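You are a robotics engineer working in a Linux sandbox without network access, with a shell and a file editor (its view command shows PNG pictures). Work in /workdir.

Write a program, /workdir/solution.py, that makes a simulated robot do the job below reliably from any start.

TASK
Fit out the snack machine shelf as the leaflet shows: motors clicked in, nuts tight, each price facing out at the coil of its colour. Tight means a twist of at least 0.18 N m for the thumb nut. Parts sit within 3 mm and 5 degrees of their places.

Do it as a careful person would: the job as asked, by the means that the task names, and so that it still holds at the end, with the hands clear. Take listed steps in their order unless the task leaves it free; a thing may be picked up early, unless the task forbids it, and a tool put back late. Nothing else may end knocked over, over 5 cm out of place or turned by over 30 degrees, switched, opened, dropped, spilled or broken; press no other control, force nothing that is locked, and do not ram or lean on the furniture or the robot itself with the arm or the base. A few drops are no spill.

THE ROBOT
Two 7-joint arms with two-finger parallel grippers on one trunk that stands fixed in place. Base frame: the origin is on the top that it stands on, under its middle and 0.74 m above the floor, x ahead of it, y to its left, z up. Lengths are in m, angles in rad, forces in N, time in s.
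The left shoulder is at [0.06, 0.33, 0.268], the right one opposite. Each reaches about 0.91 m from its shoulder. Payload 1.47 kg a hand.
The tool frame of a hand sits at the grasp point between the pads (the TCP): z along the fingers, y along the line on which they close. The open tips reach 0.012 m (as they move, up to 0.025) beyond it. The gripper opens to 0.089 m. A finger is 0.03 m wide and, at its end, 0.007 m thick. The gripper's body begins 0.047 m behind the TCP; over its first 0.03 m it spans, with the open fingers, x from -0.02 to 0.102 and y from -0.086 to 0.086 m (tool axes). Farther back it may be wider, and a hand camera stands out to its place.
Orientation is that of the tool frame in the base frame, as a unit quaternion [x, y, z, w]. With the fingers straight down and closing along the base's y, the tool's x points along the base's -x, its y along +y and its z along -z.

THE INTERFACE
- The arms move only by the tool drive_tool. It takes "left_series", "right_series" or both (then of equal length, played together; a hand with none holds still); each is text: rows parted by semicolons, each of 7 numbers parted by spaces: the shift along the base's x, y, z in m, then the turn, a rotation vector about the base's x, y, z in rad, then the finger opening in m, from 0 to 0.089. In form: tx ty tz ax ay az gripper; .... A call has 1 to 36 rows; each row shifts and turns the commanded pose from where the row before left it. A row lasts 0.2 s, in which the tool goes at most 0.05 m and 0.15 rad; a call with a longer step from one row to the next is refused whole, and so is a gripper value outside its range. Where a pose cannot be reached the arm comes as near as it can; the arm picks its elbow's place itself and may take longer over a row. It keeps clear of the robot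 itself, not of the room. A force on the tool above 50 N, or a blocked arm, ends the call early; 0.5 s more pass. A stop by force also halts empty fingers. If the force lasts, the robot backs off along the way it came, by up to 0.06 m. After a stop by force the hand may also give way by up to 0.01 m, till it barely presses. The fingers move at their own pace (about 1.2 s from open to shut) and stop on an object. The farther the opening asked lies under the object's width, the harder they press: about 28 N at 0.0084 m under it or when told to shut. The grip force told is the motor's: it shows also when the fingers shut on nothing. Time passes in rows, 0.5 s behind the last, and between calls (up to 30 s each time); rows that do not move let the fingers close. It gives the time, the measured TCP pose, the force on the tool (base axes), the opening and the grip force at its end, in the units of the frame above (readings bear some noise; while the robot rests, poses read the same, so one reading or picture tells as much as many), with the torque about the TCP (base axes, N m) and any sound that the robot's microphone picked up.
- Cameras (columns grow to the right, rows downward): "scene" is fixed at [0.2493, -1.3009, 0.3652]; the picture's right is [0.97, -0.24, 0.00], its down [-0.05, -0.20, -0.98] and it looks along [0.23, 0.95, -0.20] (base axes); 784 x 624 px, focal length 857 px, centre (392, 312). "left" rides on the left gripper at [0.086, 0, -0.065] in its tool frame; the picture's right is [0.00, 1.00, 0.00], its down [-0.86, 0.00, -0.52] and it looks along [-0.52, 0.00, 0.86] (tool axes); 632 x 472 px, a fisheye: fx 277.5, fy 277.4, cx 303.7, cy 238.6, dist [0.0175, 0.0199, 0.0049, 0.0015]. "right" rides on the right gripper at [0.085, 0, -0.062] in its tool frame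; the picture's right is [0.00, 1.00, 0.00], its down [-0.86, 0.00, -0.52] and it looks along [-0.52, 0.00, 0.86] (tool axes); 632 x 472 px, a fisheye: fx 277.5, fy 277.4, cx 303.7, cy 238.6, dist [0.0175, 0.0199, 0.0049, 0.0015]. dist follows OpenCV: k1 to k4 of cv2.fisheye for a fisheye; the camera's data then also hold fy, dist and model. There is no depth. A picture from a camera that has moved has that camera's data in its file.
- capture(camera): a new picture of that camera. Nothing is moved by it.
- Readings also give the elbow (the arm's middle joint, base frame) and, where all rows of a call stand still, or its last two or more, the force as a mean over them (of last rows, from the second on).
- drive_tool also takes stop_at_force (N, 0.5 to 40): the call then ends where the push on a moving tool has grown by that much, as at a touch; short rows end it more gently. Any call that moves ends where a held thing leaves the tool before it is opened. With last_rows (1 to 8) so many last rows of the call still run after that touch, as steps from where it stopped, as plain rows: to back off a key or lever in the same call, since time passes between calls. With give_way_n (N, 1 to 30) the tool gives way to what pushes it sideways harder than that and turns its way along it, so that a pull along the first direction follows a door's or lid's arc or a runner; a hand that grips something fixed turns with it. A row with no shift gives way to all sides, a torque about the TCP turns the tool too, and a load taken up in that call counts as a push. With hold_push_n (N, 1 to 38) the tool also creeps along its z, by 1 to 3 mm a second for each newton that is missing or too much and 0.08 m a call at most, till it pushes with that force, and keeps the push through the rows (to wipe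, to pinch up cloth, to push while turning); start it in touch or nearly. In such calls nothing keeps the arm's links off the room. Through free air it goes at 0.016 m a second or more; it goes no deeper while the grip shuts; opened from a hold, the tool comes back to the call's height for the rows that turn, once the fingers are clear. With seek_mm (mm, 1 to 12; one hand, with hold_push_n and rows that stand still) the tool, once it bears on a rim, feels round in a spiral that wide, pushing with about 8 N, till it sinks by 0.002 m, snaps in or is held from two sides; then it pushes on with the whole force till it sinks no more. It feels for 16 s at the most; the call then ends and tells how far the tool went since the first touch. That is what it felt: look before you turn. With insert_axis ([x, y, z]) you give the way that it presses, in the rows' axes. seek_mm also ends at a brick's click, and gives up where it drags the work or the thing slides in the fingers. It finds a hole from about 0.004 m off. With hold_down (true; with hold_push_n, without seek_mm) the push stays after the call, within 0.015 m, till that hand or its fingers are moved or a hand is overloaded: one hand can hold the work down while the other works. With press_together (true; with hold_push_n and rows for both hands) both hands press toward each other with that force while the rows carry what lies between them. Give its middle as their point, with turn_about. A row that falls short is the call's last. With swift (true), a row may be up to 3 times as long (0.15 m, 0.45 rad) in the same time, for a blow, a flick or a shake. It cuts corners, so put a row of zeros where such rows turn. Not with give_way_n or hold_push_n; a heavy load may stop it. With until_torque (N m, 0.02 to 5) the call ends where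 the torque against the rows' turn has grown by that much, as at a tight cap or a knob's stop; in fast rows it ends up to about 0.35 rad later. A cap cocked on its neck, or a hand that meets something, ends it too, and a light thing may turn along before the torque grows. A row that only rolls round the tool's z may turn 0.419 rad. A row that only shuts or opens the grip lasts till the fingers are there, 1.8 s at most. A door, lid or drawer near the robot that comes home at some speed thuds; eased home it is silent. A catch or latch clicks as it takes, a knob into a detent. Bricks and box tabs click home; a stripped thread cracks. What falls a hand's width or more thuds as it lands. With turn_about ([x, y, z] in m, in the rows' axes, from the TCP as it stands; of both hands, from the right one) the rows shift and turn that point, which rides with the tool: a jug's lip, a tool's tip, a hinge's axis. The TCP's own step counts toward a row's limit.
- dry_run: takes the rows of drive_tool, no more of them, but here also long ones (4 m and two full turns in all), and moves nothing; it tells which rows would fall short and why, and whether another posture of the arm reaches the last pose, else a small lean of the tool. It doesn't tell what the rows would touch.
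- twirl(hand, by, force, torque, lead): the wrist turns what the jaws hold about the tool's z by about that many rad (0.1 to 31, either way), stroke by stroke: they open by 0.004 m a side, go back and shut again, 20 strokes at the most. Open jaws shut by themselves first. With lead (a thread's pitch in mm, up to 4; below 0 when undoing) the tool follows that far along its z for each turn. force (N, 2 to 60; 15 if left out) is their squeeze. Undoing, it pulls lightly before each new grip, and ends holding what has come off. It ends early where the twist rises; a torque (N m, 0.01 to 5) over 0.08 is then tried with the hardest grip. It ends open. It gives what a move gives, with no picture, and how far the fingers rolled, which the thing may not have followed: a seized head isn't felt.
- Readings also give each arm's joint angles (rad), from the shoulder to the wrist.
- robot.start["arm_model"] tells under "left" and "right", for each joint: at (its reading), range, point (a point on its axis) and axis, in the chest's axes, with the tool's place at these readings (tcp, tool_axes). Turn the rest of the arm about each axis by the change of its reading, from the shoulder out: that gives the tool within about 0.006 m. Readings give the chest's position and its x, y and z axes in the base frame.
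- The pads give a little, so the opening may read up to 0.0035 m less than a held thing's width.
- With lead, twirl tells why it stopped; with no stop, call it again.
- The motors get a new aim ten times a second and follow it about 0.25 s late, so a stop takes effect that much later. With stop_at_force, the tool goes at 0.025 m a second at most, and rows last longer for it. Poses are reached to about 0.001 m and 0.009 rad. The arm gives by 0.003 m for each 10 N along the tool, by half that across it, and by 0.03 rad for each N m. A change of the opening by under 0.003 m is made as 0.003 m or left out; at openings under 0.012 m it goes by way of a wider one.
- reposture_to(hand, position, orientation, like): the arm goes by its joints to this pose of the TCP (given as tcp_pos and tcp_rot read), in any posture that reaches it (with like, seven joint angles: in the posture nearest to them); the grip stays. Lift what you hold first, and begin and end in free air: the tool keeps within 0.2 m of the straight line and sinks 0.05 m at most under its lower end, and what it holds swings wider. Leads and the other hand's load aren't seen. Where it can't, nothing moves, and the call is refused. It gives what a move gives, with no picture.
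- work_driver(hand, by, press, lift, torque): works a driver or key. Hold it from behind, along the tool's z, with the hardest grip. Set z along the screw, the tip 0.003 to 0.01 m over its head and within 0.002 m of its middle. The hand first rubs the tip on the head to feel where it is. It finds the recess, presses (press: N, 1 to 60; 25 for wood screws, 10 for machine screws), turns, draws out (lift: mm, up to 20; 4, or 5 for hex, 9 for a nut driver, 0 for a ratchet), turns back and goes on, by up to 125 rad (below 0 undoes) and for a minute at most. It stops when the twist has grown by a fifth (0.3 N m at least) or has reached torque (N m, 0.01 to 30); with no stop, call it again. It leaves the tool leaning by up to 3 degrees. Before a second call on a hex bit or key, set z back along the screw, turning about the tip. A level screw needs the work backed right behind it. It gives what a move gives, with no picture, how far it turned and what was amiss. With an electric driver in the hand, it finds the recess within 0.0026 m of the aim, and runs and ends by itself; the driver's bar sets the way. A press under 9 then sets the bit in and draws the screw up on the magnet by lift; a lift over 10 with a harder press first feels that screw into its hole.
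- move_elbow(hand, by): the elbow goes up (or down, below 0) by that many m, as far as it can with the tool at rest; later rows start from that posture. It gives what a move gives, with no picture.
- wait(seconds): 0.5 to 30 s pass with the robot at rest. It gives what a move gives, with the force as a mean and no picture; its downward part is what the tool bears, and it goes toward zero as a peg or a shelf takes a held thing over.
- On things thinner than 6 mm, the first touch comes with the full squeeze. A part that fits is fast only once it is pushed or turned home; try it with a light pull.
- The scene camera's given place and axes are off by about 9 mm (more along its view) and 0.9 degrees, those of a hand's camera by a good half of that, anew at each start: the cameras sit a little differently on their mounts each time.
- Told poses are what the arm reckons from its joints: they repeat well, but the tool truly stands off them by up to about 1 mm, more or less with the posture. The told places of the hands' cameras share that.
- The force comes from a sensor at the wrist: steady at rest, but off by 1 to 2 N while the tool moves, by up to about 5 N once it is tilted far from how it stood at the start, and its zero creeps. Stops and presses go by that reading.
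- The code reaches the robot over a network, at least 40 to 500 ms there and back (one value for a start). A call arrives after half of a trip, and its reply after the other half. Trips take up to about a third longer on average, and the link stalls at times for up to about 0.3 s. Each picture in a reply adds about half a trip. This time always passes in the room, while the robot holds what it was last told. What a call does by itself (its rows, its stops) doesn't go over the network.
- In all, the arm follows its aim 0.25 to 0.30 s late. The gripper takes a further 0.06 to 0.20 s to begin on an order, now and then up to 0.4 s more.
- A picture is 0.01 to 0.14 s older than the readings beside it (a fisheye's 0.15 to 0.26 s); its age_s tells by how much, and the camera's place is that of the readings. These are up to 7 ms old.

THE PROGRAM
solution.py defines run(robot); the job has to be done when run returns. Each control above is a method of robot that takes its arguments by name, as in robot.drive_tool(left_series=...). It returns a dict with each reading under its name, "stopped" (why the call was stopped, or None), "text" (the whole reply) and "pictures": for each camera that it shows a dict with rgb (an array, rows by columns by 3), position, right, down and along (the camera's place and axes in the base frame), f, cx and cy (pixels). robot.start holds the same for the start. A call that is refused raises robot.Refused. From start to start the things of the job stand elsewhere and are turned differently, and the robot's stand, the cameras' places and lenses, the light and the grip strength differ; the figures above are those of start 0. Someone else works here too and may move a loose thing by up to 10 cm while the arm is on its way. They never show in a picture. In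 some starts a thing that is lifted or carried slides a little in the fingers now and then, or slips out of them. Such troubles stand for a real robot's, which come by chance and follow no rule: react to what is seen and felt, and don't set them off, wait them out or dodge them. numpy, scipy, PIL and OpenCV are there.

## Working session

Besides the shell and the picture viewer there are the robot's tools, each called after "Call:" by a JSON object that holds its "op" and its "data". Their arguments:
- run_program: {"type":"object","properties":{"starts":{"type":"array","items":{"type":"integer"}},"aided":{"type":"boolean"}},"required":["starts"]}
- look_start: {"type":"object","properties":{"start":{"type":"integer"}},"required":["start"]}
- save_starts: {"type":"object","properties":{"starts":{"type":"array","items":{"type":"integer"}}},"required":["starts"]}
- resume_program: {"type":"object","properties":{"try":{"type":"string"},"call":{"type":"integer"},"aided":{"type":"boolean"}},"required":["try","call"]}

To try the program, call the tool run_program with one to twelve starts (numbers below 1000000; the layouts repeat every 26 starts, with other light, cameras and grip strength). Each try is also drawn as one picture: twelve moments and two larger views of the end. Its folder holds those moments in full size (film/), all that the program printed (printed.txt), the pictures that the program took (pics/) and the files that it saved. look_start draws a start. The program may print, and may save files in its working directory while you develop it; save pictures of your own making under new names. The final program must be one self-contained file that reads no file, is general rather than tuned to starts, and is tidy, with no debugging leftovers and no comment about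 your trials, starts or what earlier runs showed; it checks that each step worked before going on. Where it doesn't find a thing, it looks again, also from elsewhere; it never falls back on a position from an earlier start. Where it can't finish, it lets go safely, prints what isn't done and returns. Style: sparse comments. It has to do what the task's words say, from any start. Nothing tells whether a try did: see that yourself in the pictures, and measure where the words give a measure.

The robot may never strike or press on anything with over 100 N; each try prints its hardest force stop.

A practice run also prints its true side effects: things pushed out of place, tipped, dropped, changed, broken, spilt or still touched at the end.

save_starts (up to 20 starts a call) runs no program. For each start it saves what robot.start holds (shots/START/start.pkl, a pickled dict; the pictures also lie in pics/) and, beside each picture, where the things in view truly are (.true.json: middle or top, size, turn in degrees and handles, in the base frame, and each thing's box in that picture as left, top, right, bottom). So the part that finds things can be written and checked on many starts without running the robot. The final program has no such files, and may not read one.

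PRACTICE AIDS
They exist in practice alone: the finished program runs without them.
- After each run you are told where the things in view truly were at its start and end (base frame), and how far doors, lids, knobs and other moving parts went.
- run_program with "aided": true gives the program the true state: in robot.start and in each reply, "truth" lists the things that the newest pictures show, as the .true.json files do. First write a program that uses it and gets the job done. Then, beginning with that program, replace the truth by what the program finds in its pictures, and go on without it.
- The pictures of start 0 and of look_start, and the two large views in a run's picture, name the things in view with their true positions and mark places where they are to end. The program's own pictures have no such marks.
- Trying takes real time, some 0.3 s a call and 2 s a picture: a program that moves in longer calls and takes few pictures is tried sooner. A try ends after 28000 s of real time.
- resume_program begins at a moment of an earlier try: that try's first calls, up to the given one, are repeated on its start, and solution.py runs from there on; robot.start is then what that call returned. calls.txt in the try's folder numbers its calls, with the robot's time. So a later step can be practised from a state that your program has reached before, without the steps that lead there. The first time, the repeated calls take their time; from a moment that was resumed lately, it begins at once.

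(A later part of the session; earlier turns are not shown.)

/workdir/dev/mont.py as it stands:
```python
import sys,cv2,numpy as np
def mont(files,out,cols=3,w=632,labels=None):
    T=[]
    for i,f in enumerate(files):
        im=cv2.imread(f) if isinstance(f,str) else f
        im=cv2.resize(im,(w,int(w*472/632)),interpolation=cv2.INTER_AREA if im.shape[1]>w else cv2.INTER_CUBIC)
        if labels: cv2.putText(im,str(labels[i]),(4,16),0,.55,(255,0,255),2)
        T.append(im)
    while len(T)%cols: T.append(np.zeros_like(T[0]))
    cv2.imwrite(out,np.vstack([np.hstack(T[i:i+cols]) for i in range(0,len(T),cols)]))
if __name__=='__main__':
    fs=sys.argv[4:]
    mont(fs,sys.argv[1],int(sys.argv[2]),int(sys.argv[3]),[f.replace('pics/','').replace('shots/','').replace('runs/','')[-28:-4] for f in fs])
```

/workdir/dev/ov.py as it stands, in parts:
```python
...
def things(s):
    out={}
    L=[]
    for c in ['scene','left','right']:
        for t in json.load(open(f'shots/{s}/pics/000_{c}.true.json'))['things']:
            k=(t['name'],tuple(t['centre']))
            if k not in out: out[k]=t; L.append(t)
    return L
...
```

View /workdir/v/a.png

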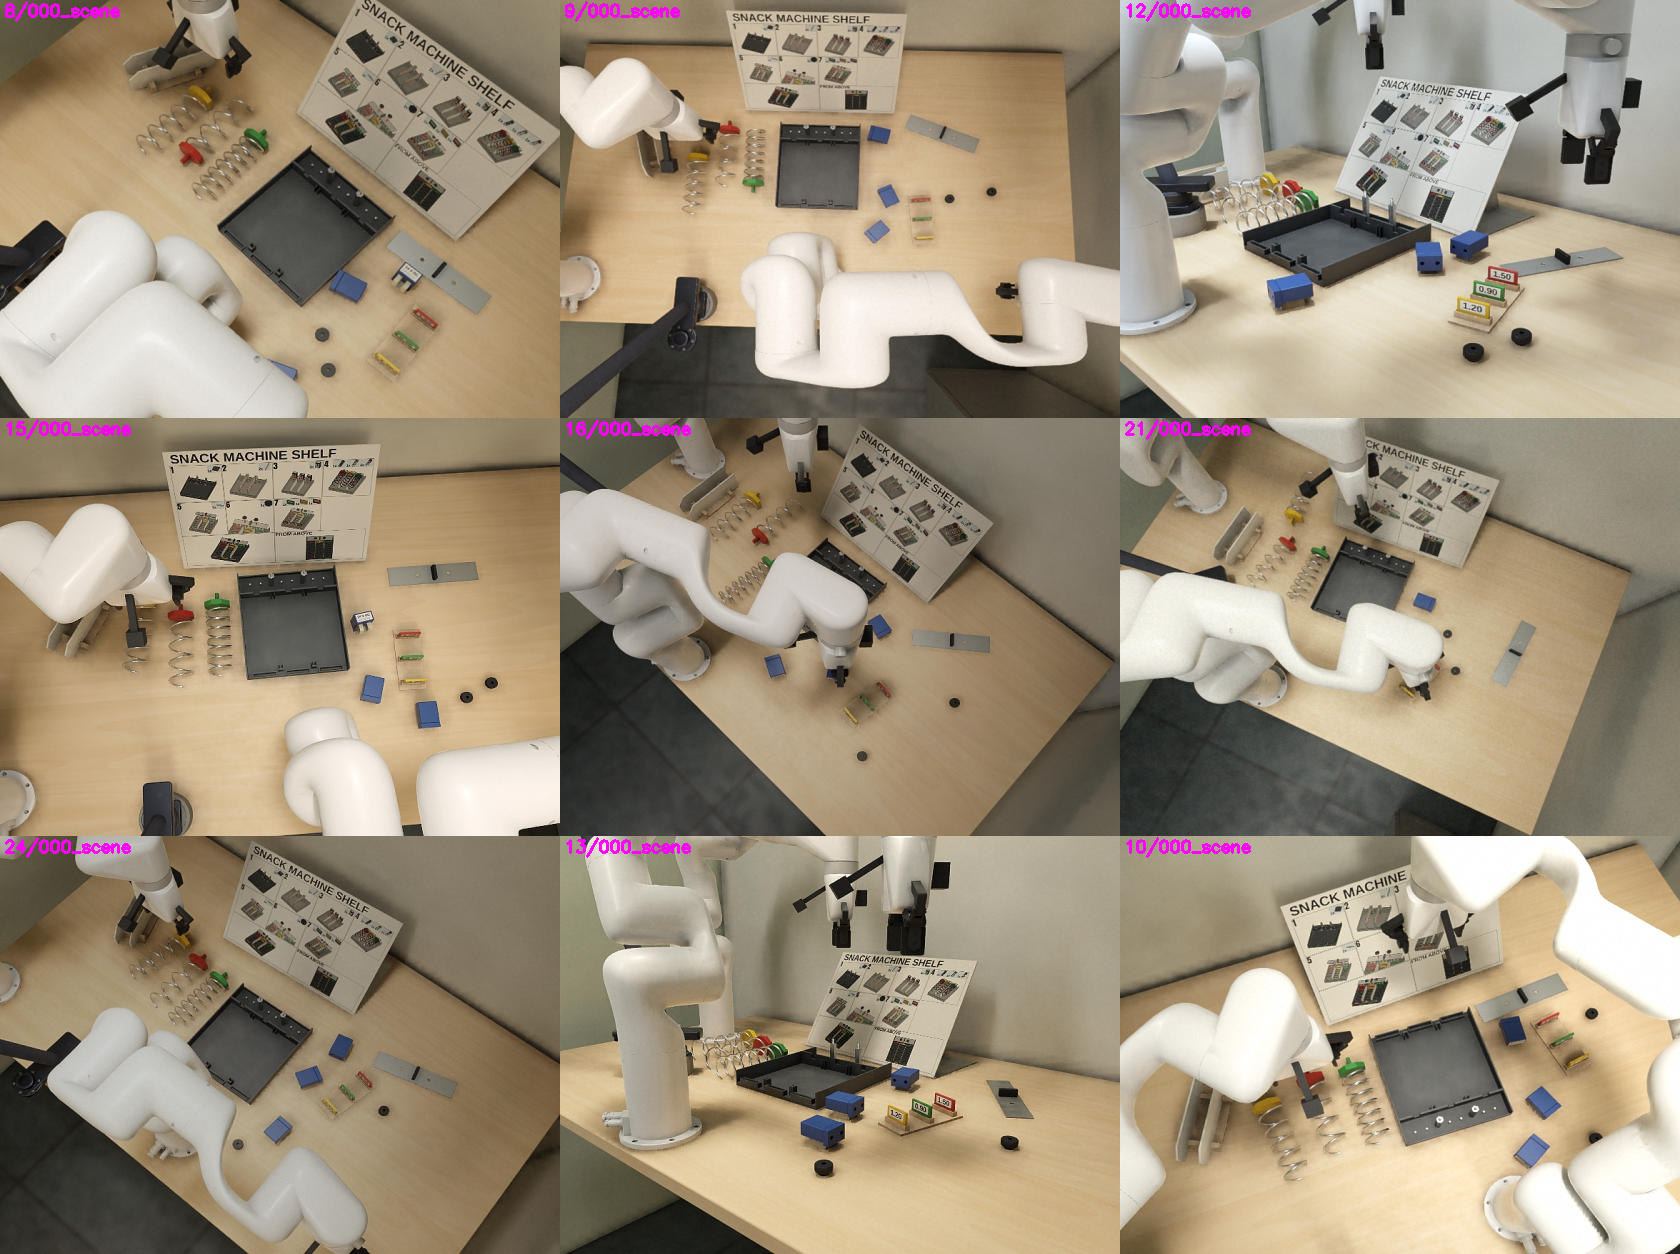

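```bash
cd /workdir; cat > dev/base.py <<'E'
import numpy as np, cv2, pickle, time
from scipy.spatial.transform import Rotation as Rot
A=np.array
def Rz(a): return Rot.from_rotvec([0,0,a]).as_matrix()
def Rx(a): return Rot.from_rotvec([a,0,0]).as_matrix()
def Ry(a): return Rot.from_rotvec([0,a,0]).as_matrix()
DOWN=np.diag([-1.,1,-1])
class Bot:
    def __init__(s,robot):
        s.r=robot; s.last=dict(robot.start); s.n=0; s.log=[]
        s.grip={h:min(.089,robot.start[h+'_opening']) for h in('left','right')}
    def upd(s,d):
        s.last.update(d); return d
    def pose(s,h): return A(s.last[h+'_tcp_pos']),Rot.from_quat(s.last[h+'_tcp_rot']).as_matrix()
    def rows(s,h,rows,**k):
        txt=';'.join(' '.join('%.5f'%v for v in r) for r in rows)
        d=s.upd(s.r.drive_tool(**{h+'_series':txt},**k)); s.grip[h]=rows[-1][6]; return d
    def go(s,h,p,R=None,g=None,step=.04,rstep=.13,**k):
        p0,R0=s.pose(h); R=R0 if R is None else R; g=s.grip[h] if g is None else g
        dp=A(p)-p0; dr=Rot.from_matrix(R@R0.T).as_rotvec()
        n=int(max(1,np.ceil(np.linalg.norm(dp)/step),np.ceil(np.linalg.norm(dr)/rstep)))
        rows=[[*(dp/n),*(dr/n),g]]*n
        for i in range(0,n,36):
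            d=s.rows(h,rows[i:i+36],**k)
            if d['stopped']: print('stopped',d['stopped']); break
        return d
    def cap(s,h,name=None):
        s.upd(s.r.wait(seconds=.5))
        d=s.r.capture(camera=h); p=d['pictures'][h]
        if name: pickle.dump(dict(pic=p,truth=d.get('truth'),last={k:v for k,v in s.last.items() if k not in('pictures','arm_model')}),open(name+'.pkl','wb'))
        return p
    def look(s,h,campos,along,xdir):
        # tool pose for a camera place; xdir: rough direction of the picture's up
        al=A(along,float);al/=np.linalg.norm(al);up=A(xdir,float);up-=al*(up@al);up/=np.linalg.norm(up)
        dn=-up;ri=np.cross(dn,al)
        C=A([[0,1,0],[-.856,0,-.517],[-.517,0,.856]]).T
        R=np.c_[ri,dn,al]@C.T
        R=Rot.from_matrix(R).as_matrix()
        return A(campos)-R@A([.086,0,-.064]),R
E
cat > dev/build.sh <<'E'
#!/bin/bash
cd /workdir; cat "$@" > solution.py; python3 -m py_compile solution.py
E
chmod +x dev/build.sh
cat > dev/e1.py <<'E'
def run(robot):
    import os; print(os.getcwd(), os.listdir('.'), os.path.exists('/workdir/dev/base.py'))
    b=Bot(robot); T=robot.start['truth']
    lf=[t for t in T if t['name']=='leaflet'][0]
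    Q=Rz(np.radians(lf['yaw'])); c=A(lf['centre'])*[1,1,0]
    tl=np.radians(27); up=Q@A([0,np.sin(tl),np.cos(tl)]); nrm=Q@A([0,-np.cos(tl),np.sin(tl)]); rt=Q@A([1,0,0])
    o=c+Q@A([0,-.0965,0])
    b.go('right',[.3,-.6,.35])
    h='left'
    b.go(h,b.pose(h)[0]+[-.1,0,0])
    for v,us in((.215,(-.15,-.05,.05,.15)),(.135,(.05,-.05,-.15)),(.05,(-.1,.1))):
        for u in us:
            t=o+up*v+rt*u
            e=np.radians(38 if v>.1 else 58)
            al=Q@A([0,np.cos(e),-np.sin(e)])
            p,R=b.look(h,t-al*(.125 if v>.1 else .17),al,-up)
            print(u,v,p,'clear',(p-o)@nrm)
            d=b.go(h,p,R); print(d['stopped'],b.pose(h)[0]-p)
            b.cap(h,'lf_%d_%d'%(round(v*1000),round(u*1000)))
    print(d['text']); print(d.keys())
E
dev/build.sh dev/base.py dev/e1.py
```

```text
(no output)
```

Call:
{"op": "run_program", "data": {"starts": [1], "aided": true}}

```text
start 1: the program ran to its end; ended at 32 s after 29 calls; force stops 0; side effects: none; picture: runs/004_start1/film.png
truly, at the start (base frame, m): snack machine shelf middle [0.367, -0.107, 0.039], turned -92.0 degrees; lane divider middle [0.395, 0.403, 0.036], turned -112.0 degrees; lane divider middle [0.378, 0.363, 0.036], turned -112.0 degrees; red snack coil middle [0.284, 0.169, 0.028], turned -92.0 degrees; red price tag middle [0.389, -0.409, 0.021], turned -93.0 degrees; yellow snack coil middle [0.411, 0.275, 0.028], turned -89.0 degrees; yellow price tag middle [0.279, -0.404, 0.021], turned -93.0 degrees; green snack coil middle [0.315, 0.073, 0.028], turned -91.0 degrees; green price tag middle [0.334, -0.406, 0.021], turned -93.0 degrees; motor cover middle [0.537, -0.443, 0.011], turned -159.0 degrees; coil motor middle [0.14, -0.163, 0.02],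 turned -48.0 degrees; coil motor middle [0.289, -0.299, 0.02], turned 19.0 degrees; coil motor middle [0.466, -0.304, 0.02], turned 2.0 degrees; thumb nut middle [0.267, -0.477, 0.008], turned -131.0 degrees; thumb nut middle [0.196, -0.497, 0.008], turned -137.0 degrees; leaflet middle [0.649, -0.031, 0.133], turned -89.0 degrees
truly, at the end (base frame, m): snack machine shelf middle [0.367, -0.107, 0.039], turned -92.0 degrees; lane divider middle [0.395, 0.403, 0.036], turned -112.0 degrees; lane divider middle [0.378, 0.363, 0.036], turned -112.0 degrees; red snack coil middle [0.284, 0.169, 0.028], turned -92.0 degrees; red price tag middle [0.389, -0.409, 0.021], turned -93.0 degrees; yellow snack coil middle [0.411, 0.275, 0.028], turned -89.0 degrees; yellow price tag middle [0.279, -0.404, 0.021], turned -93.0 degrees; green snack coil middle [0.315, 0.073, 0.028], turned -91.0 degrees; green price tag middle [0.334, -0.406, 0.021], turned -93.0 degrees; motor cover middle [0.537, -0.443, 0.011], turned -159.0 degrees; coil motor middle [0.14, -0.163, 0.02], turned -48.0 degrees; coil motor middle [0.289, -0.299, 0.02], turned 19.0 degrees; coil motor middle [0.466, -0.304, 0.02], turned 2.0 degrees; thumb nut middle [0.267, -0.477, 0.008], turned -131.0 degrees; thumb nut middle [0.196, -0.497, 0.008], turned -137.0 degrees; leaflet middle [0.649, -0.031, 0.133], turned -89.0 degrees
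/workdir/runs/004_start1 ['.link', 'solution.py', 'printed.txt', 'pics'] True
-0.15 0.215 [0.65214503 0.11907775 0.23935901] clear 0.017549033939225373
None [ 5.49715040e-05 -1.27774588e-03  4.40987281e-04]
-0.05 0.215 [0.65389027 0.01909298 0.23935901] clear 0.017549033939225443
None [-0.00089027  0.00030702 -0.00105901]
0.05 0.215 [ 0.65563551 -0.08089179  0.23935901] clear 0.0175490339392254
None [1.66449022e-03 1.19179315e-03 4.09872806e-05]
0.15 0.215 [ 0.65738075 -0.18087656  0.23935901] clear 0.017549033939225456
None [-0.00118075  0.03747656 -0.00095901]
0.05 0.135 [ 0.6193218  -0.08152565  0.16807849] clear 0.01754903393922541
None [-2.18014004e-05 -1.47434871e-03  1.21509216e-04]
-0.05 0.135 [0.61757656 0.01845912 0.16807849] clear 0.017549033939225446
None [-7.65607567e-05  7.40881770e-04 -3.78490784e-04]
-0.15 0.135 [0.61583132 0.11844389 0.16807849] clear 0.017549033939225377
None [-5.31320113e-04 -4.38877456e-05  2.21509216e-04]
-0.1 0.05 [0.5703407  0.06764223 0.12603047] clear 0.039775876367705444
None [-0.0006407   0.00095777  0.00056953]
0.1 0.05 [ 0.57383118 -0.13232731  0.12603047] clear 0.039775876367705375
None [ 2.68819587e-04 -7.26905691e-05 -1.03047274e-03]
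time: 30.4
left_tcp_pos: [0.5741, -0.1324, 0.125]
left_tcp_rot: [-0.01, 1.0, 0.003, 0.007]
left_wrist_force: [0.0, -0.1, -0.3]
left_moment: [0.01, 0.01, 0.0]
left_opening: 0.0887
left_grip_force: 0.0
left_joint angles: [0.642, 0.923, 0.185, 0.97, -0.169, 1.253, -2.316]
left_elbow: [0.2661, 0.164, 0.4039]
right_tcp_pos: [0.2997, -0.6003, 0.3501]
right_tcp_rot: [-0.001, 1.0, 0.0, 0.0]
right_wrist_force: [-0.2, -0.1, 0.1]
right_moment: [0.03, -0.03, 0.0]
right_opening: 0.0887
right_grip_force: 0.0
right_joint angles: [-1.091, -0.401, 0.194, 2.077, 0.077, 1.461, 2.22]
right_elbow: [0.0379, -0.266, 0.558]
left joints allow a turn about the tool's z of: [0.873, -5.76]
chest position: [0.0, -0.0, 0.268]
chest axes: [[1.0, -0.0001, 0.0], [0.0001, 1.0, 0.0], [0.0, 0.0, 1.0]]
dict_keys(['stopped', 'text', 'time', 'left_tcp_pos', 'left_tcp_rot', 'left_wrist_force', 'left_moment', 'left_opening', 'left_grip_force', 'left_joint angles', 'left_elbow', 'right_tcp_pos', 'right_tcp_rot', 'right_wrist_force', 'right_moment', 'right_opening', 'right_grip_force', 'right_joint angles', 'right_elbow', "left joints allow a turn about the tool's z of", 'chest position', 'chest axes', 'truth', 'pictures'])
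```

```bash
cd /workdir; ls runs/004_start1 runs/004_start1/pics; cat runs/004_start1/calls.txt | head -8 | cut -c1-300; cat > dev/lf.py <<'E'
import pickle,cv2,numpy as np,glob,sys
sys.path.insert(0,'dev')
from base import *
def proj(p,X):
    d=X-p['position'];x=d@p['right'];y=d@p['down'];z=d@p['along']
    r=np.hypot(x,y);t=np.arctan2(r,z);k=p['dist'];td=t*(1+k[0]*t**2+k[1]*t**4+k[2]*t**6+k[3]*t**8)
    s=td/np.maximum(r,1e-9)
    return p['f']*x*s+p['cx'],p['fy']*y*s+p['cy']
if __name__=='__main__':
  Q=Rz(np.radians(-89)); c=A([.649,-.031,0])
  tl=np.radians(27); up=Q@A([0,np.sin(tl),np.cos(tl)]); rt=Q@A([1,0,0]);o=c+Q@A([0,-.0965,0])
  out=[]
  for n in ['215_-150','215_-50','215_50','215_150','135_-150','135_-50','135_50','50_-100','50_100']:
    p=pickle.load(open(f'runs/004_start1/lf_{n}.pkl','rb'))['pic']
    v,u=[int(x)/1000 for x in n.split('_')]
    U,V=np.meshgrid(np.linspace(-.06,.06,800),np.linspace(.05,-.05,666))
    X=o+(u+U)[...,None]*rt+(v+V)[...,None]*up
    a,b=proj(p,X)
    out.append(cv2.remap(p['rgb'][...,::-1],a.astype('f4'),b.astype('f4'),cv2.INTER_CUBIC))
  cv2.imwrite('v/a.png',np.vstack([np.hstack(out[:2]),np.hstack(out[2:4])]))
  cv2.imwrite('v/b.png',np.vstack([np.hstack(out[4:6]),np.hstack([out[6],out[8]])]))
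  cv2.imwrite('v/c.png',out[7])
E
python3 dev/lf.py
```

```text
runs/004_start1:
calls.txt
film
film.png
lf_135_-150.pkl
lf_135_-50.pkl
lf_135_50.pkl
lf_215_-150.pkl
lf_215_-50.pkl
lf_215_150.pkl
lf_215_50.pkl
lf_50_-100.pkl
lf_50_100.pkl
pics
printed.txt
solution.py

runs/004_start1/pics:
000_left.json
000_left.png
000_right.json
000_right.png
000_scene.json
000_scene.png
006_left.json
006_left.png
009_left.json
009_left.png
013_left.json
013_left.png
016_left.json
016_left.png
020_left.json
020_left.png
023_left.json
023_left.png
027_left.json
027_left.png
030_left.json
030_left.png
034_left.json
034_left.png
1 1.2 s drive_tool
2 2.6 s drive_tool
3 5.9 s drive_tool
4 7.0 s wait
5 7.2 s capture
6 8.6 s drive_tool
7 9.8 s wait
8 9.9 s capture
```

View /workdir/v/a.png

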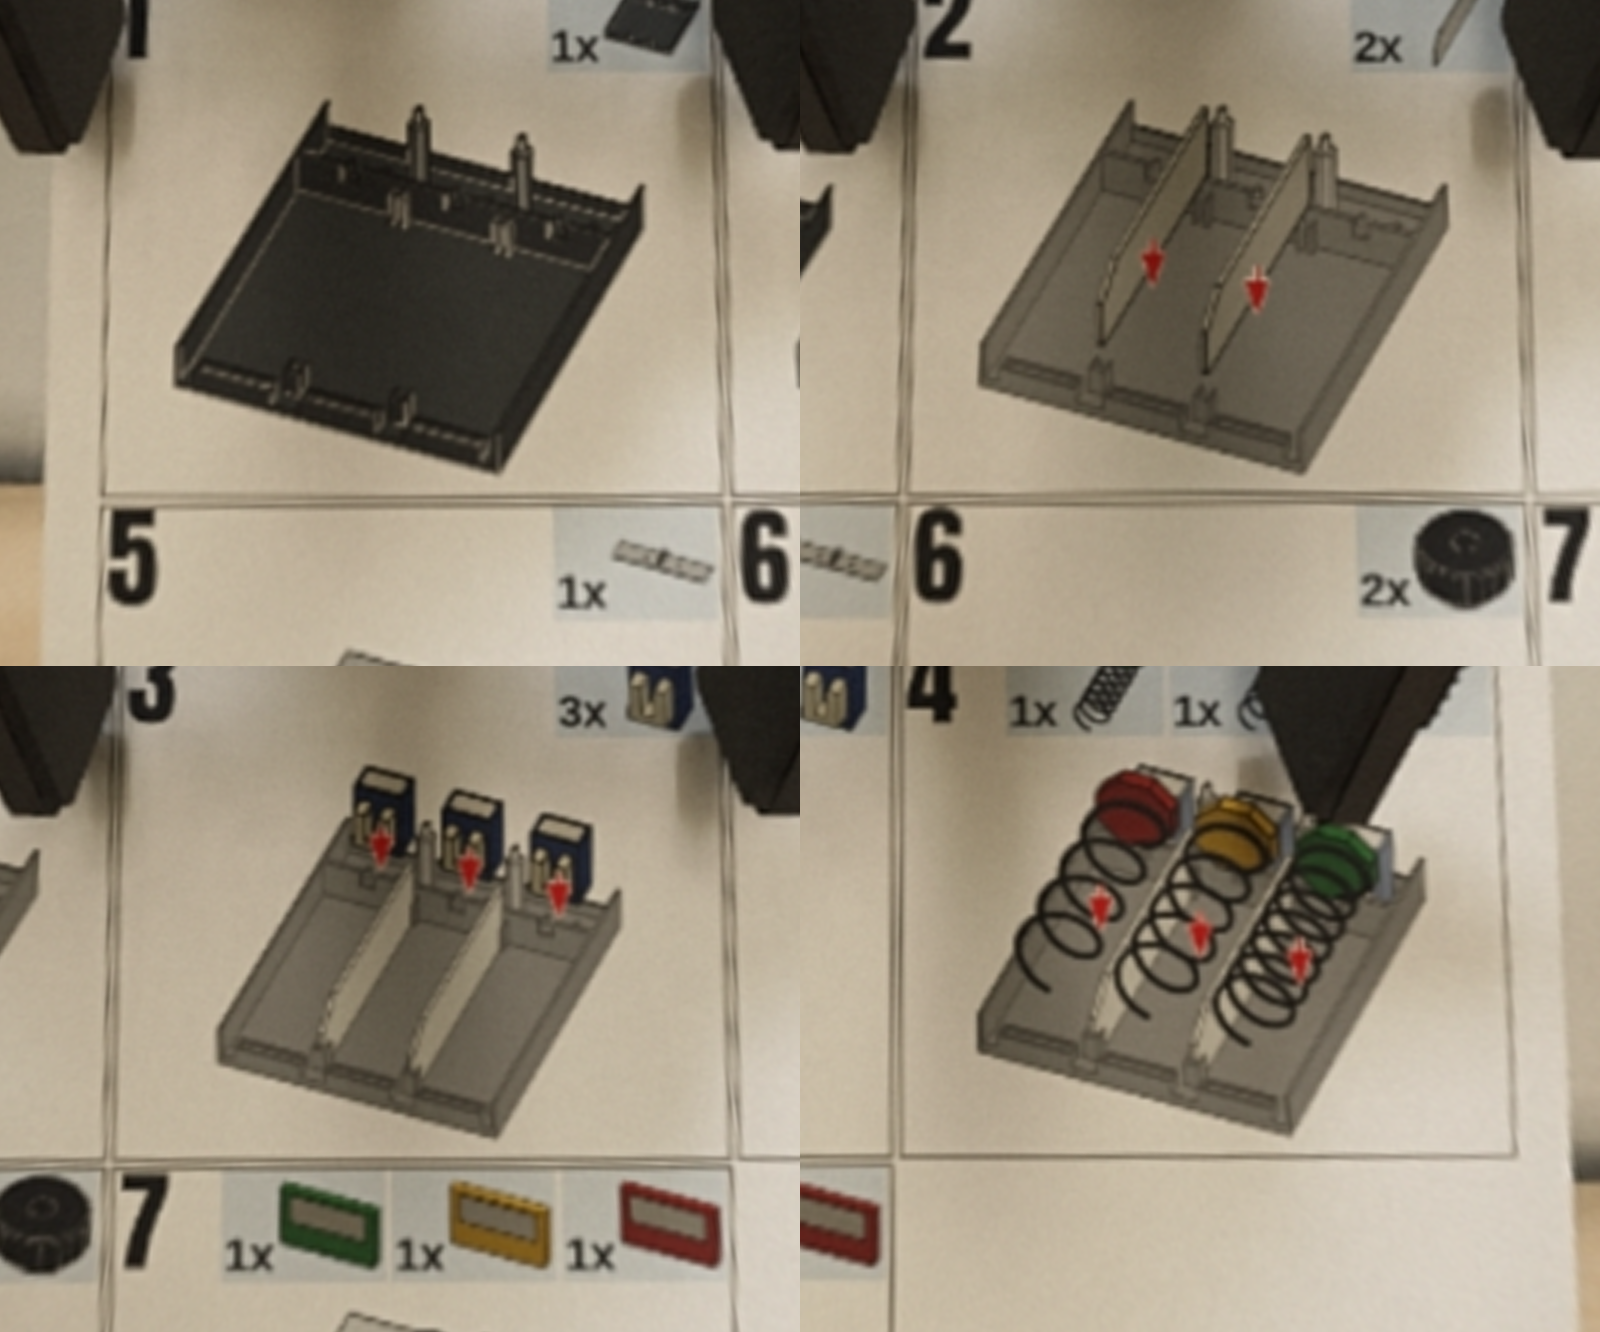

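View /workdir/v/b.png

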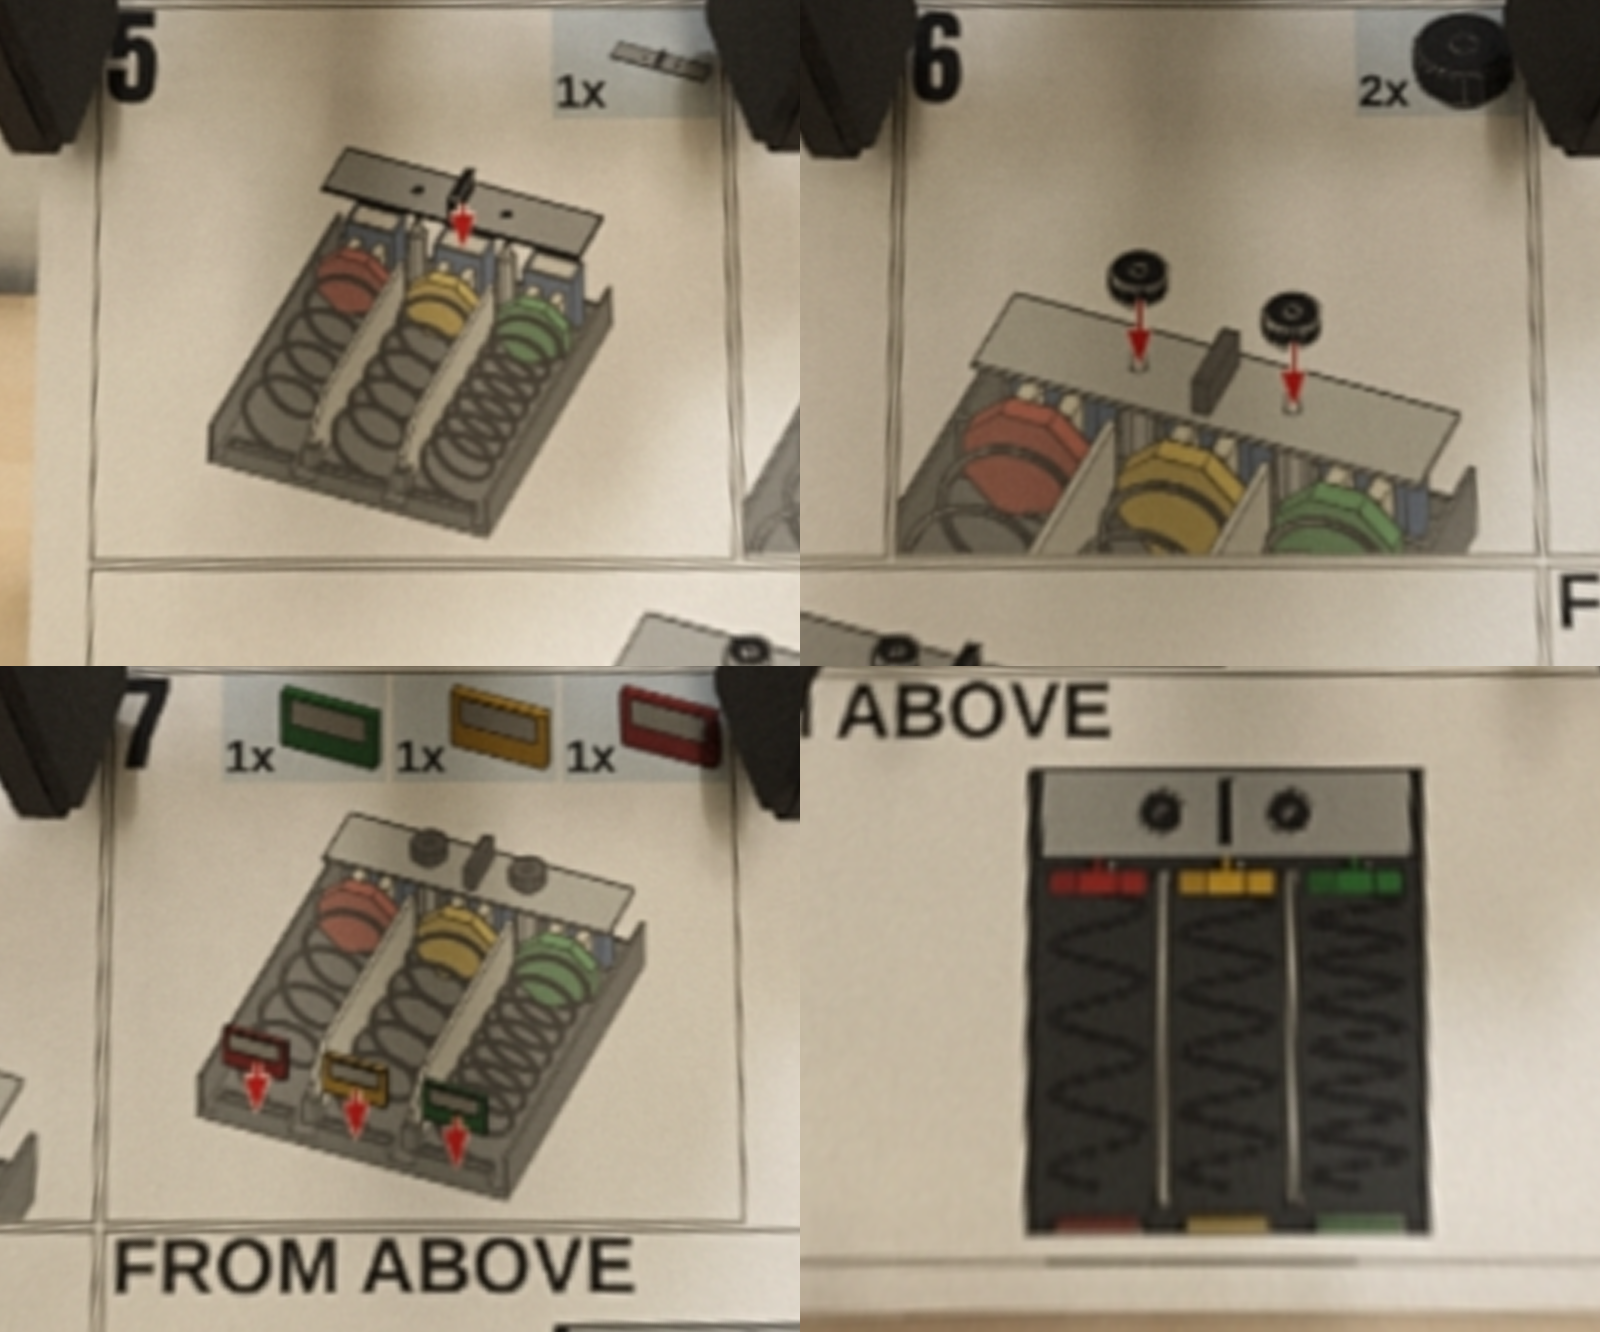

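```bash
cd /workdir; cat > dev/lf2.py <<'E'
import pickle,cv2,numpy as np,sys
sys.path.insert(0,'dev')
from base import *
from lf import proj
from ov import things
from mont import mont
out=[]
for s in range(26):
    d=pickle.load(open(f'shots/{s}/start.pkl','rb'))
    T=things(s);L=[t for t in T if t['name']=='leaflet']
    p=d['pictures']['left']
    if L:
        t=L[0]
        Q=Rz(np.radians(t['yaw'])); c=A(t['centre'])*[1,1,0]
        tl=np.radians(27); up=Q@A([0,np.sin(tl),np.cos(tl)]); rt=Q@A([1,0,0]);o=c+Q@A([0,-.0965,0])
        U,V=np.meshgrid(np.linspace(-.21,.21,632),np.linspace(.3,0,472))
        a,b=proj(p,o+U[...,None]*rt+V[...,None]*up)
        out.append(cv2.remap(p['rgb'][...,::-1],a.astype('f4'),b.astype('f4'),cv2.INTER_CUBIC))
    else: out.append(np.ascontiguousarray(p['rgb'][::-1,::-1,::-1]))
mont(out,'v/a.png',5,380,list(range(26)))
E
python3 dev/lf2.py
cat > dev/e2.py <<'E'
def run(robot):
    b=Bot(robot); T=robot.start['truth']
    t=[t for t in T if 'shelf' in t['name']][0]
    Q=Rz(np.radians(t['yaw'])); c=A(t['centre'])*[1,1,0]
    b.go('left',[.35,.4,.35])
    h='right'
    def view(name,tgt,dist,el,az,Q=Q,c=c):
        e=np.radians(el);a=np.radians(az)
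        hd=Q@A([np.sin(a),np.cos(a),0]); al=hd*np.cos(e)-A([0,0,np.sin(e)]); up=-(hd*np.sin(e)+A([0,0,np.cos(e)]))
        p,R=b.look(h,c+Q@A(tgt)-al*dist,al,up)
        p0,R0=b.pose(h)
        zz=max(p0[2],p[2],.16)
        b.go(h,[p0[0],p0[1],zz]); b.go(h,[p[0],p[1],zz],R)
        d=b.go(h,p,R); print(name,p.round(3),d['stopped'],(b.pose(h)[0]-p).round(4),d['right_joint angles'])
        b.cap(h,name)
    view('top',[0,0,.02],.25,75,0)
    view('backL',[-.05,.09,.02],.18,70,0)
    view('backR',[.05,.09,.02],.18,70,0)
    view('backlow',[0,.07,.01],.14,48,0)
    view('backlowR',[.06,.07,.01],.14,50,10)
    view('front',[0,-.115,.02],.14,70,0)
    view('frontR',[.05,-.115,.02],.135,85,0)
    view('frontlow',[0.03,-.115,.02],.14,45,0)
    view('side',[.035,-.11,.02],.14,55,-90)
    view('sideback',[.06,.07,.02],.18,60,-90)
    view('frontin',[.03,-.11,.02],.14,55,-150)
    for i,t in enumerate(T):
        if t['name'] in('coil motor','motor cover','thumb nut','green price tag'):
            view('o%d'%i,[0,0,t['centre'][2]],.15 if t['name']!='motor cover' else .18,55,0,Rz(-np.pi/2),A(t['centre'])*[1,1,0])
E
dev/build.sh dev/base.py dev/e2.py
```

```text
(no output)
```

Call:
{"op": "run_program", "data": {"starts": [2], "aided": true}}

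```text
start 2: the program ran to its end; ended at 119 s after 91 calls; force stops 0; side effects: none; picture: runs/005_start2/film.png
truly, at the start (base frame, m): snack machine shelf middle [0.388, -0.215, 0.039], turned -96.0 degrees; lane divider middle [0.491, 0.297, 0.036], turned -104.0 degrees; lane divider middle [0.48, 0.254, 0.036], turned -104.0 degrees; red snack coil middle [0.402, 0.06, 0.028], turned -88.0 degrees; red price tag middle [0.385, -0.521, 0.021], turned -113.0 degrees; yellow snack coil middle [0.455, 0.153, 0.028], turned -81.0 degrees; yellow price tag middle [0.283, -0.479, 0.021], turned -113.0 degrees; green snack coil middle [0.329, -0.03, 0.028], turned -94.0 degrees; green price tag middle [0.334, -0.5, 0.021], turned -113.0 degrees; motor cover middle [0.492, -0.574, 0.011], turned 110.0 degrees; coil motor middle [0.181, -0.442, 0.02], turned 167.0 degrees; coil motor middle [0.302, -0.4, 0.029], turned -76.0 degrees; coil motor middle [0.534, -0.401, 0.02], turned -68.0 degrees; thumb nut middle [0.277, -0.653, 0.008], turned -128.0 degrees; thumb nut middle [0.322, -0.597, 0.008], turned 56.0 degrees; leaflet middle [0.654, -0.137, 0.133], turned -94.0 degrees
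truly, at the end (base frame, m): snack machine shelf middle [0.388, -0.215, 0.039], turned -96.0 degrees; lane divider middle [0.491, 0.297, 0.036], turned -104.0 degrees; lane divider middle [0.48, 0.254, 0.036], turned -104.0 degrees; red snack coil middle [0.402, 0.06, 0.028], turned -88.0 degrees; red price tag middle [0.385, -0.521, 0.021], turned -113.0 degrees; yellow snack coil middle [0.455, 0.153, 0.028], turned -81.0 degrees; yellow price tag middle [0.283, -0.479, 0.021], turned -113.0 degrees; green snack coil middle [0.329, -0.03, 0.028], turned -94.0 degrees; green price tag middle [0.334, -0.5, 0.021], turned -113.0 degrees; motor cover middle [0.492, -0.574, 0.011], turned 110.0 degrees; coil motor middle [0.181, -0.442, 0.02], turned 167.0 degrees; coil motor middle [0.402, -0.388, 0.029], turned -67.0 degrees; coil motor middle [0.534, -0.401, 0.02], turned -68.0 degrees; thumb nut middle [0.277, -0.653, 0.008], turned -128.0 degrees; thumb nut middle [0.322, -0.597, 0.008], turned 56.0 degrees; price tag holder middle [0.334, -0.5, 0.008], turned -113.0 degrees
top [ 0.388 -0.215  0.176] None [-0.     -0.0005 -0.0003] [-1.332, -0.967, 1.29, 2.239, 0.834, 1.662, 2.789]
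backL [ 0.493 -0.176  0.11 ] None [-0.0005  0.0001 -0.0001] [-1.642, -1.026, 1.63, 1.983, 1.028, 1.499, 2.861]
backR [ 0.483 -0.275  0.11 ] None [ 0.0002 -0.0003 -0.0004] [-1.747, -0.97, 1.6, 2.098, 0.953, 1.438, 2.656]
backlow [ 0.46  -0.223  0.067] None [ 0.0004 -0.0002 -0.0006] [-1.286, -1.129, 1.578, 2.473, 1.386, 1.061, 2.639]
backlowR [ 0.456 -0.283  0.067] None [-0.0002  0.      0.    ] [-1.396, -1.107, 1.557, 2.506, 1.342, 1.068, 2.684]
front [ 0.298 -0.206  0.072] None [-0.0003  0.0002  0.0003] [-0.929, -1.105, 1.356, 2.688, 1.101, 1.429, 2.805]
frontR [ 0.305 -0.257  0.059] None [-0.0011 -0.     -0.0001] [-1.358, -0.838, 1.543, 2.539, 0.859, 1.414, 2.707]
frontlow [ 0.27  -0.233  0.077] None [ 0.0011 -0.0003  0.082 ] [-0.452, -1.63, 0.923, 2.964, 0.981, 1.52, 2.946]
side [ 0.276 -0.229  0.077] None [ 0.0002  0.     -0.    ] [-0.178, -0.712, 0.75, 3.012, 0.749, 0.81, 1.559]
sideback [ 0.451 -0.287  0.11 ] None [-0.0008  0.0003  0.0005] [-0.649, -0.093, 0.768, 2.485, 0.07, 0.728, 1.74]
frontin [ 0.268 -0.228  0.077] None [-0.0002  0.0002  0.0009] [-0.049, -0.635, 0.585, 2.998, 0.552, 0.81, 0.656]
o8 [ 0.338 -0.5    0.086] None [ 0.0001  0.0006 -0.    ] [-1.199, -0.319, 0.695, 2.775, 0.421, 0.599, 2.271]
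o9 [ 0.479 -0.574  0.1  ] None [ 0.0002  0.0006 -0.0002] [-1.267, 0.264, 0.742, 2.213, -0.225, 0.686, 2.758]
o10 [ 0.185 -0.442  0.085] None [0.0002 0.     0.0488] [-1.239, -1.428, 0.515, 3.124, 0.578, 1.417, 1.901]
o11 [ 0.306 -0.4    0.094] None [-0.0009 -0.0013  0.0006] [-1.208, -1.021, 1.066, 2.929, 1.026, 1.094, 2.122]
o12 [ 0.538 -0.401  0.085] None [-0.0007 -0.0006  0.0002] [-2.039, -0.806, 1.772, 2.164, 1.019, 0.991, 2.3]
o13 [ 0.281 -0.653  0.073] None [-0.0003 -0.0012 -0.0001] [-2.595, -0.25, 1.637, 2.531, 0.532, 0.62, 1.752]
o14 [ 0.326 -0.597  0.073] None [ 0.0004 -0.0003  0.0001] [-2.278, -0.377, 1.517, 2.567, 0.724, 0.681, 1.794]
```

View /workdir/v/a.png

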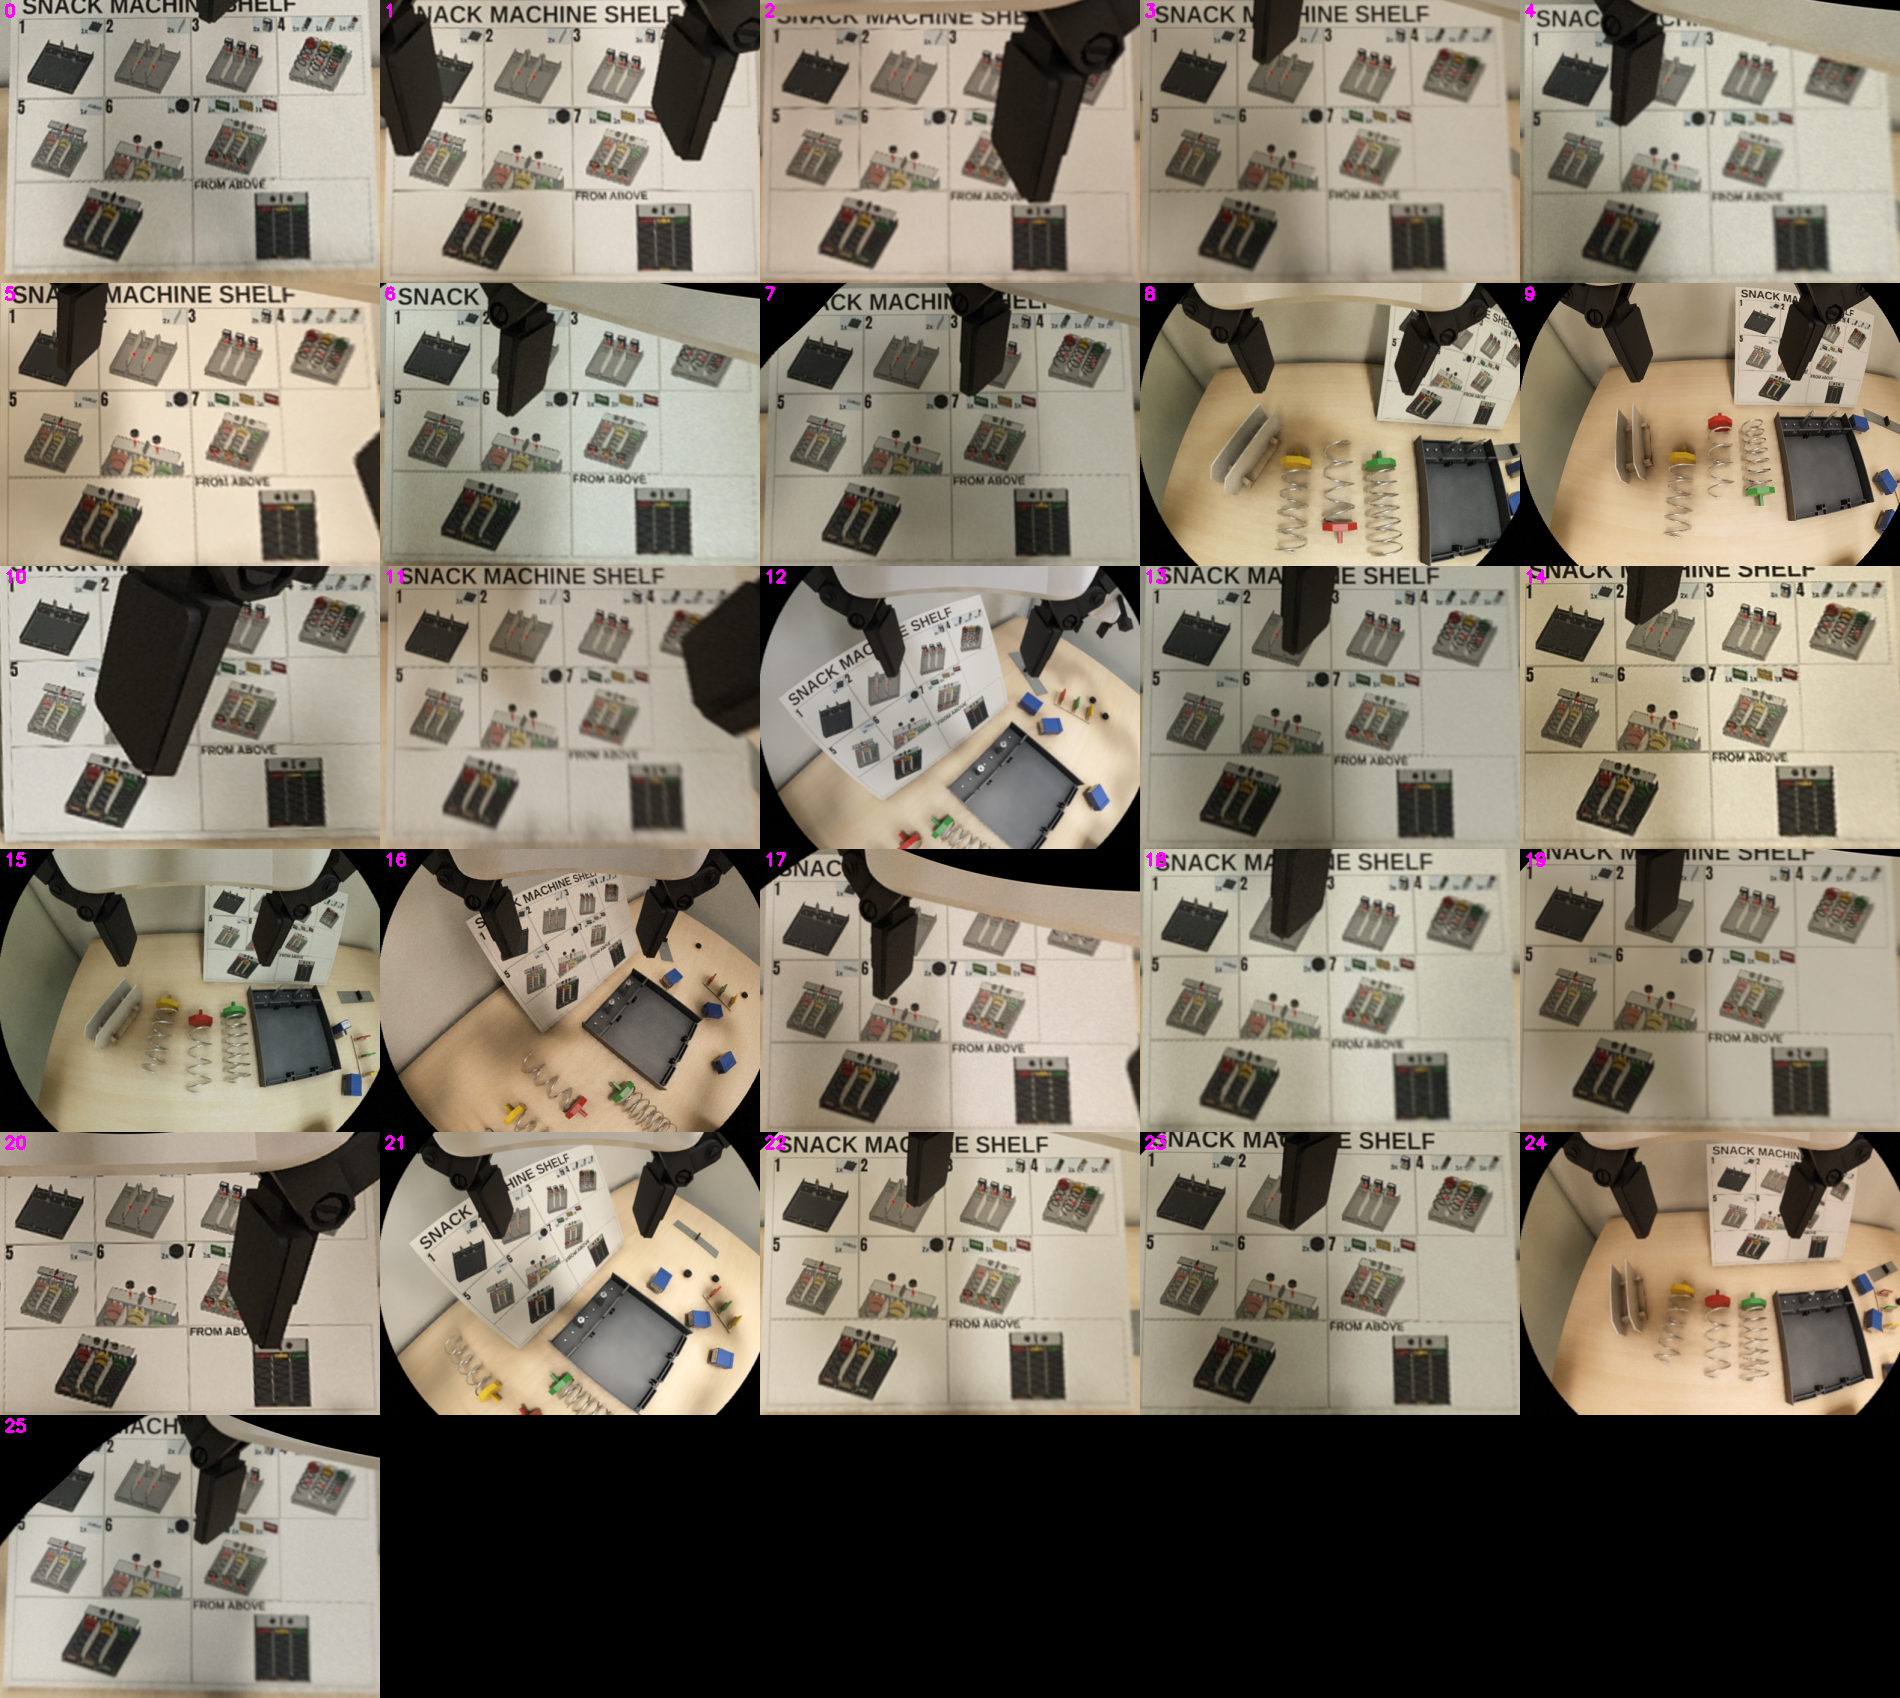

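```bash
cd /workdir; cat > dev/pk.py <<'E'
import sys,pickle,cv2,numpy as np
sys.path.insert(0,'dev')
from mont import mont
# usage: pk.py out cols w gamma crop run names...
out,cols,w,gam,crop,run=sys.argv[1:7]
L=[]
for n in sys.argv[7:]:
    im=pickle.load(open(f'{run}/{n}.pkl','rb'))['pic']['rgb'][::-1,::-1,::-1]
    c=float(crop);H,W=im.shape[:2];cx,cy=W-304,H-239
    im=im[max(0,int(cy-236*c)):int(cy+236*c),max(0,int(cx-316*c)):int(cx+316*c)]
    L.append(np.ascontiguousarray((255*(im/255.)**float(gam)).astype('u1')))
mont(L,out,int(cols),int(w),sys.argv[7:])
E
python3 dev/pk.py v/a.png 2 900 .6 .6 runs/005_start2 top backR backlow sideback;python3 dev/pk.py v/b.png 2 900 .6 .5 runs/005_start2 front frontR side frontin
```

```text
(no output)
```

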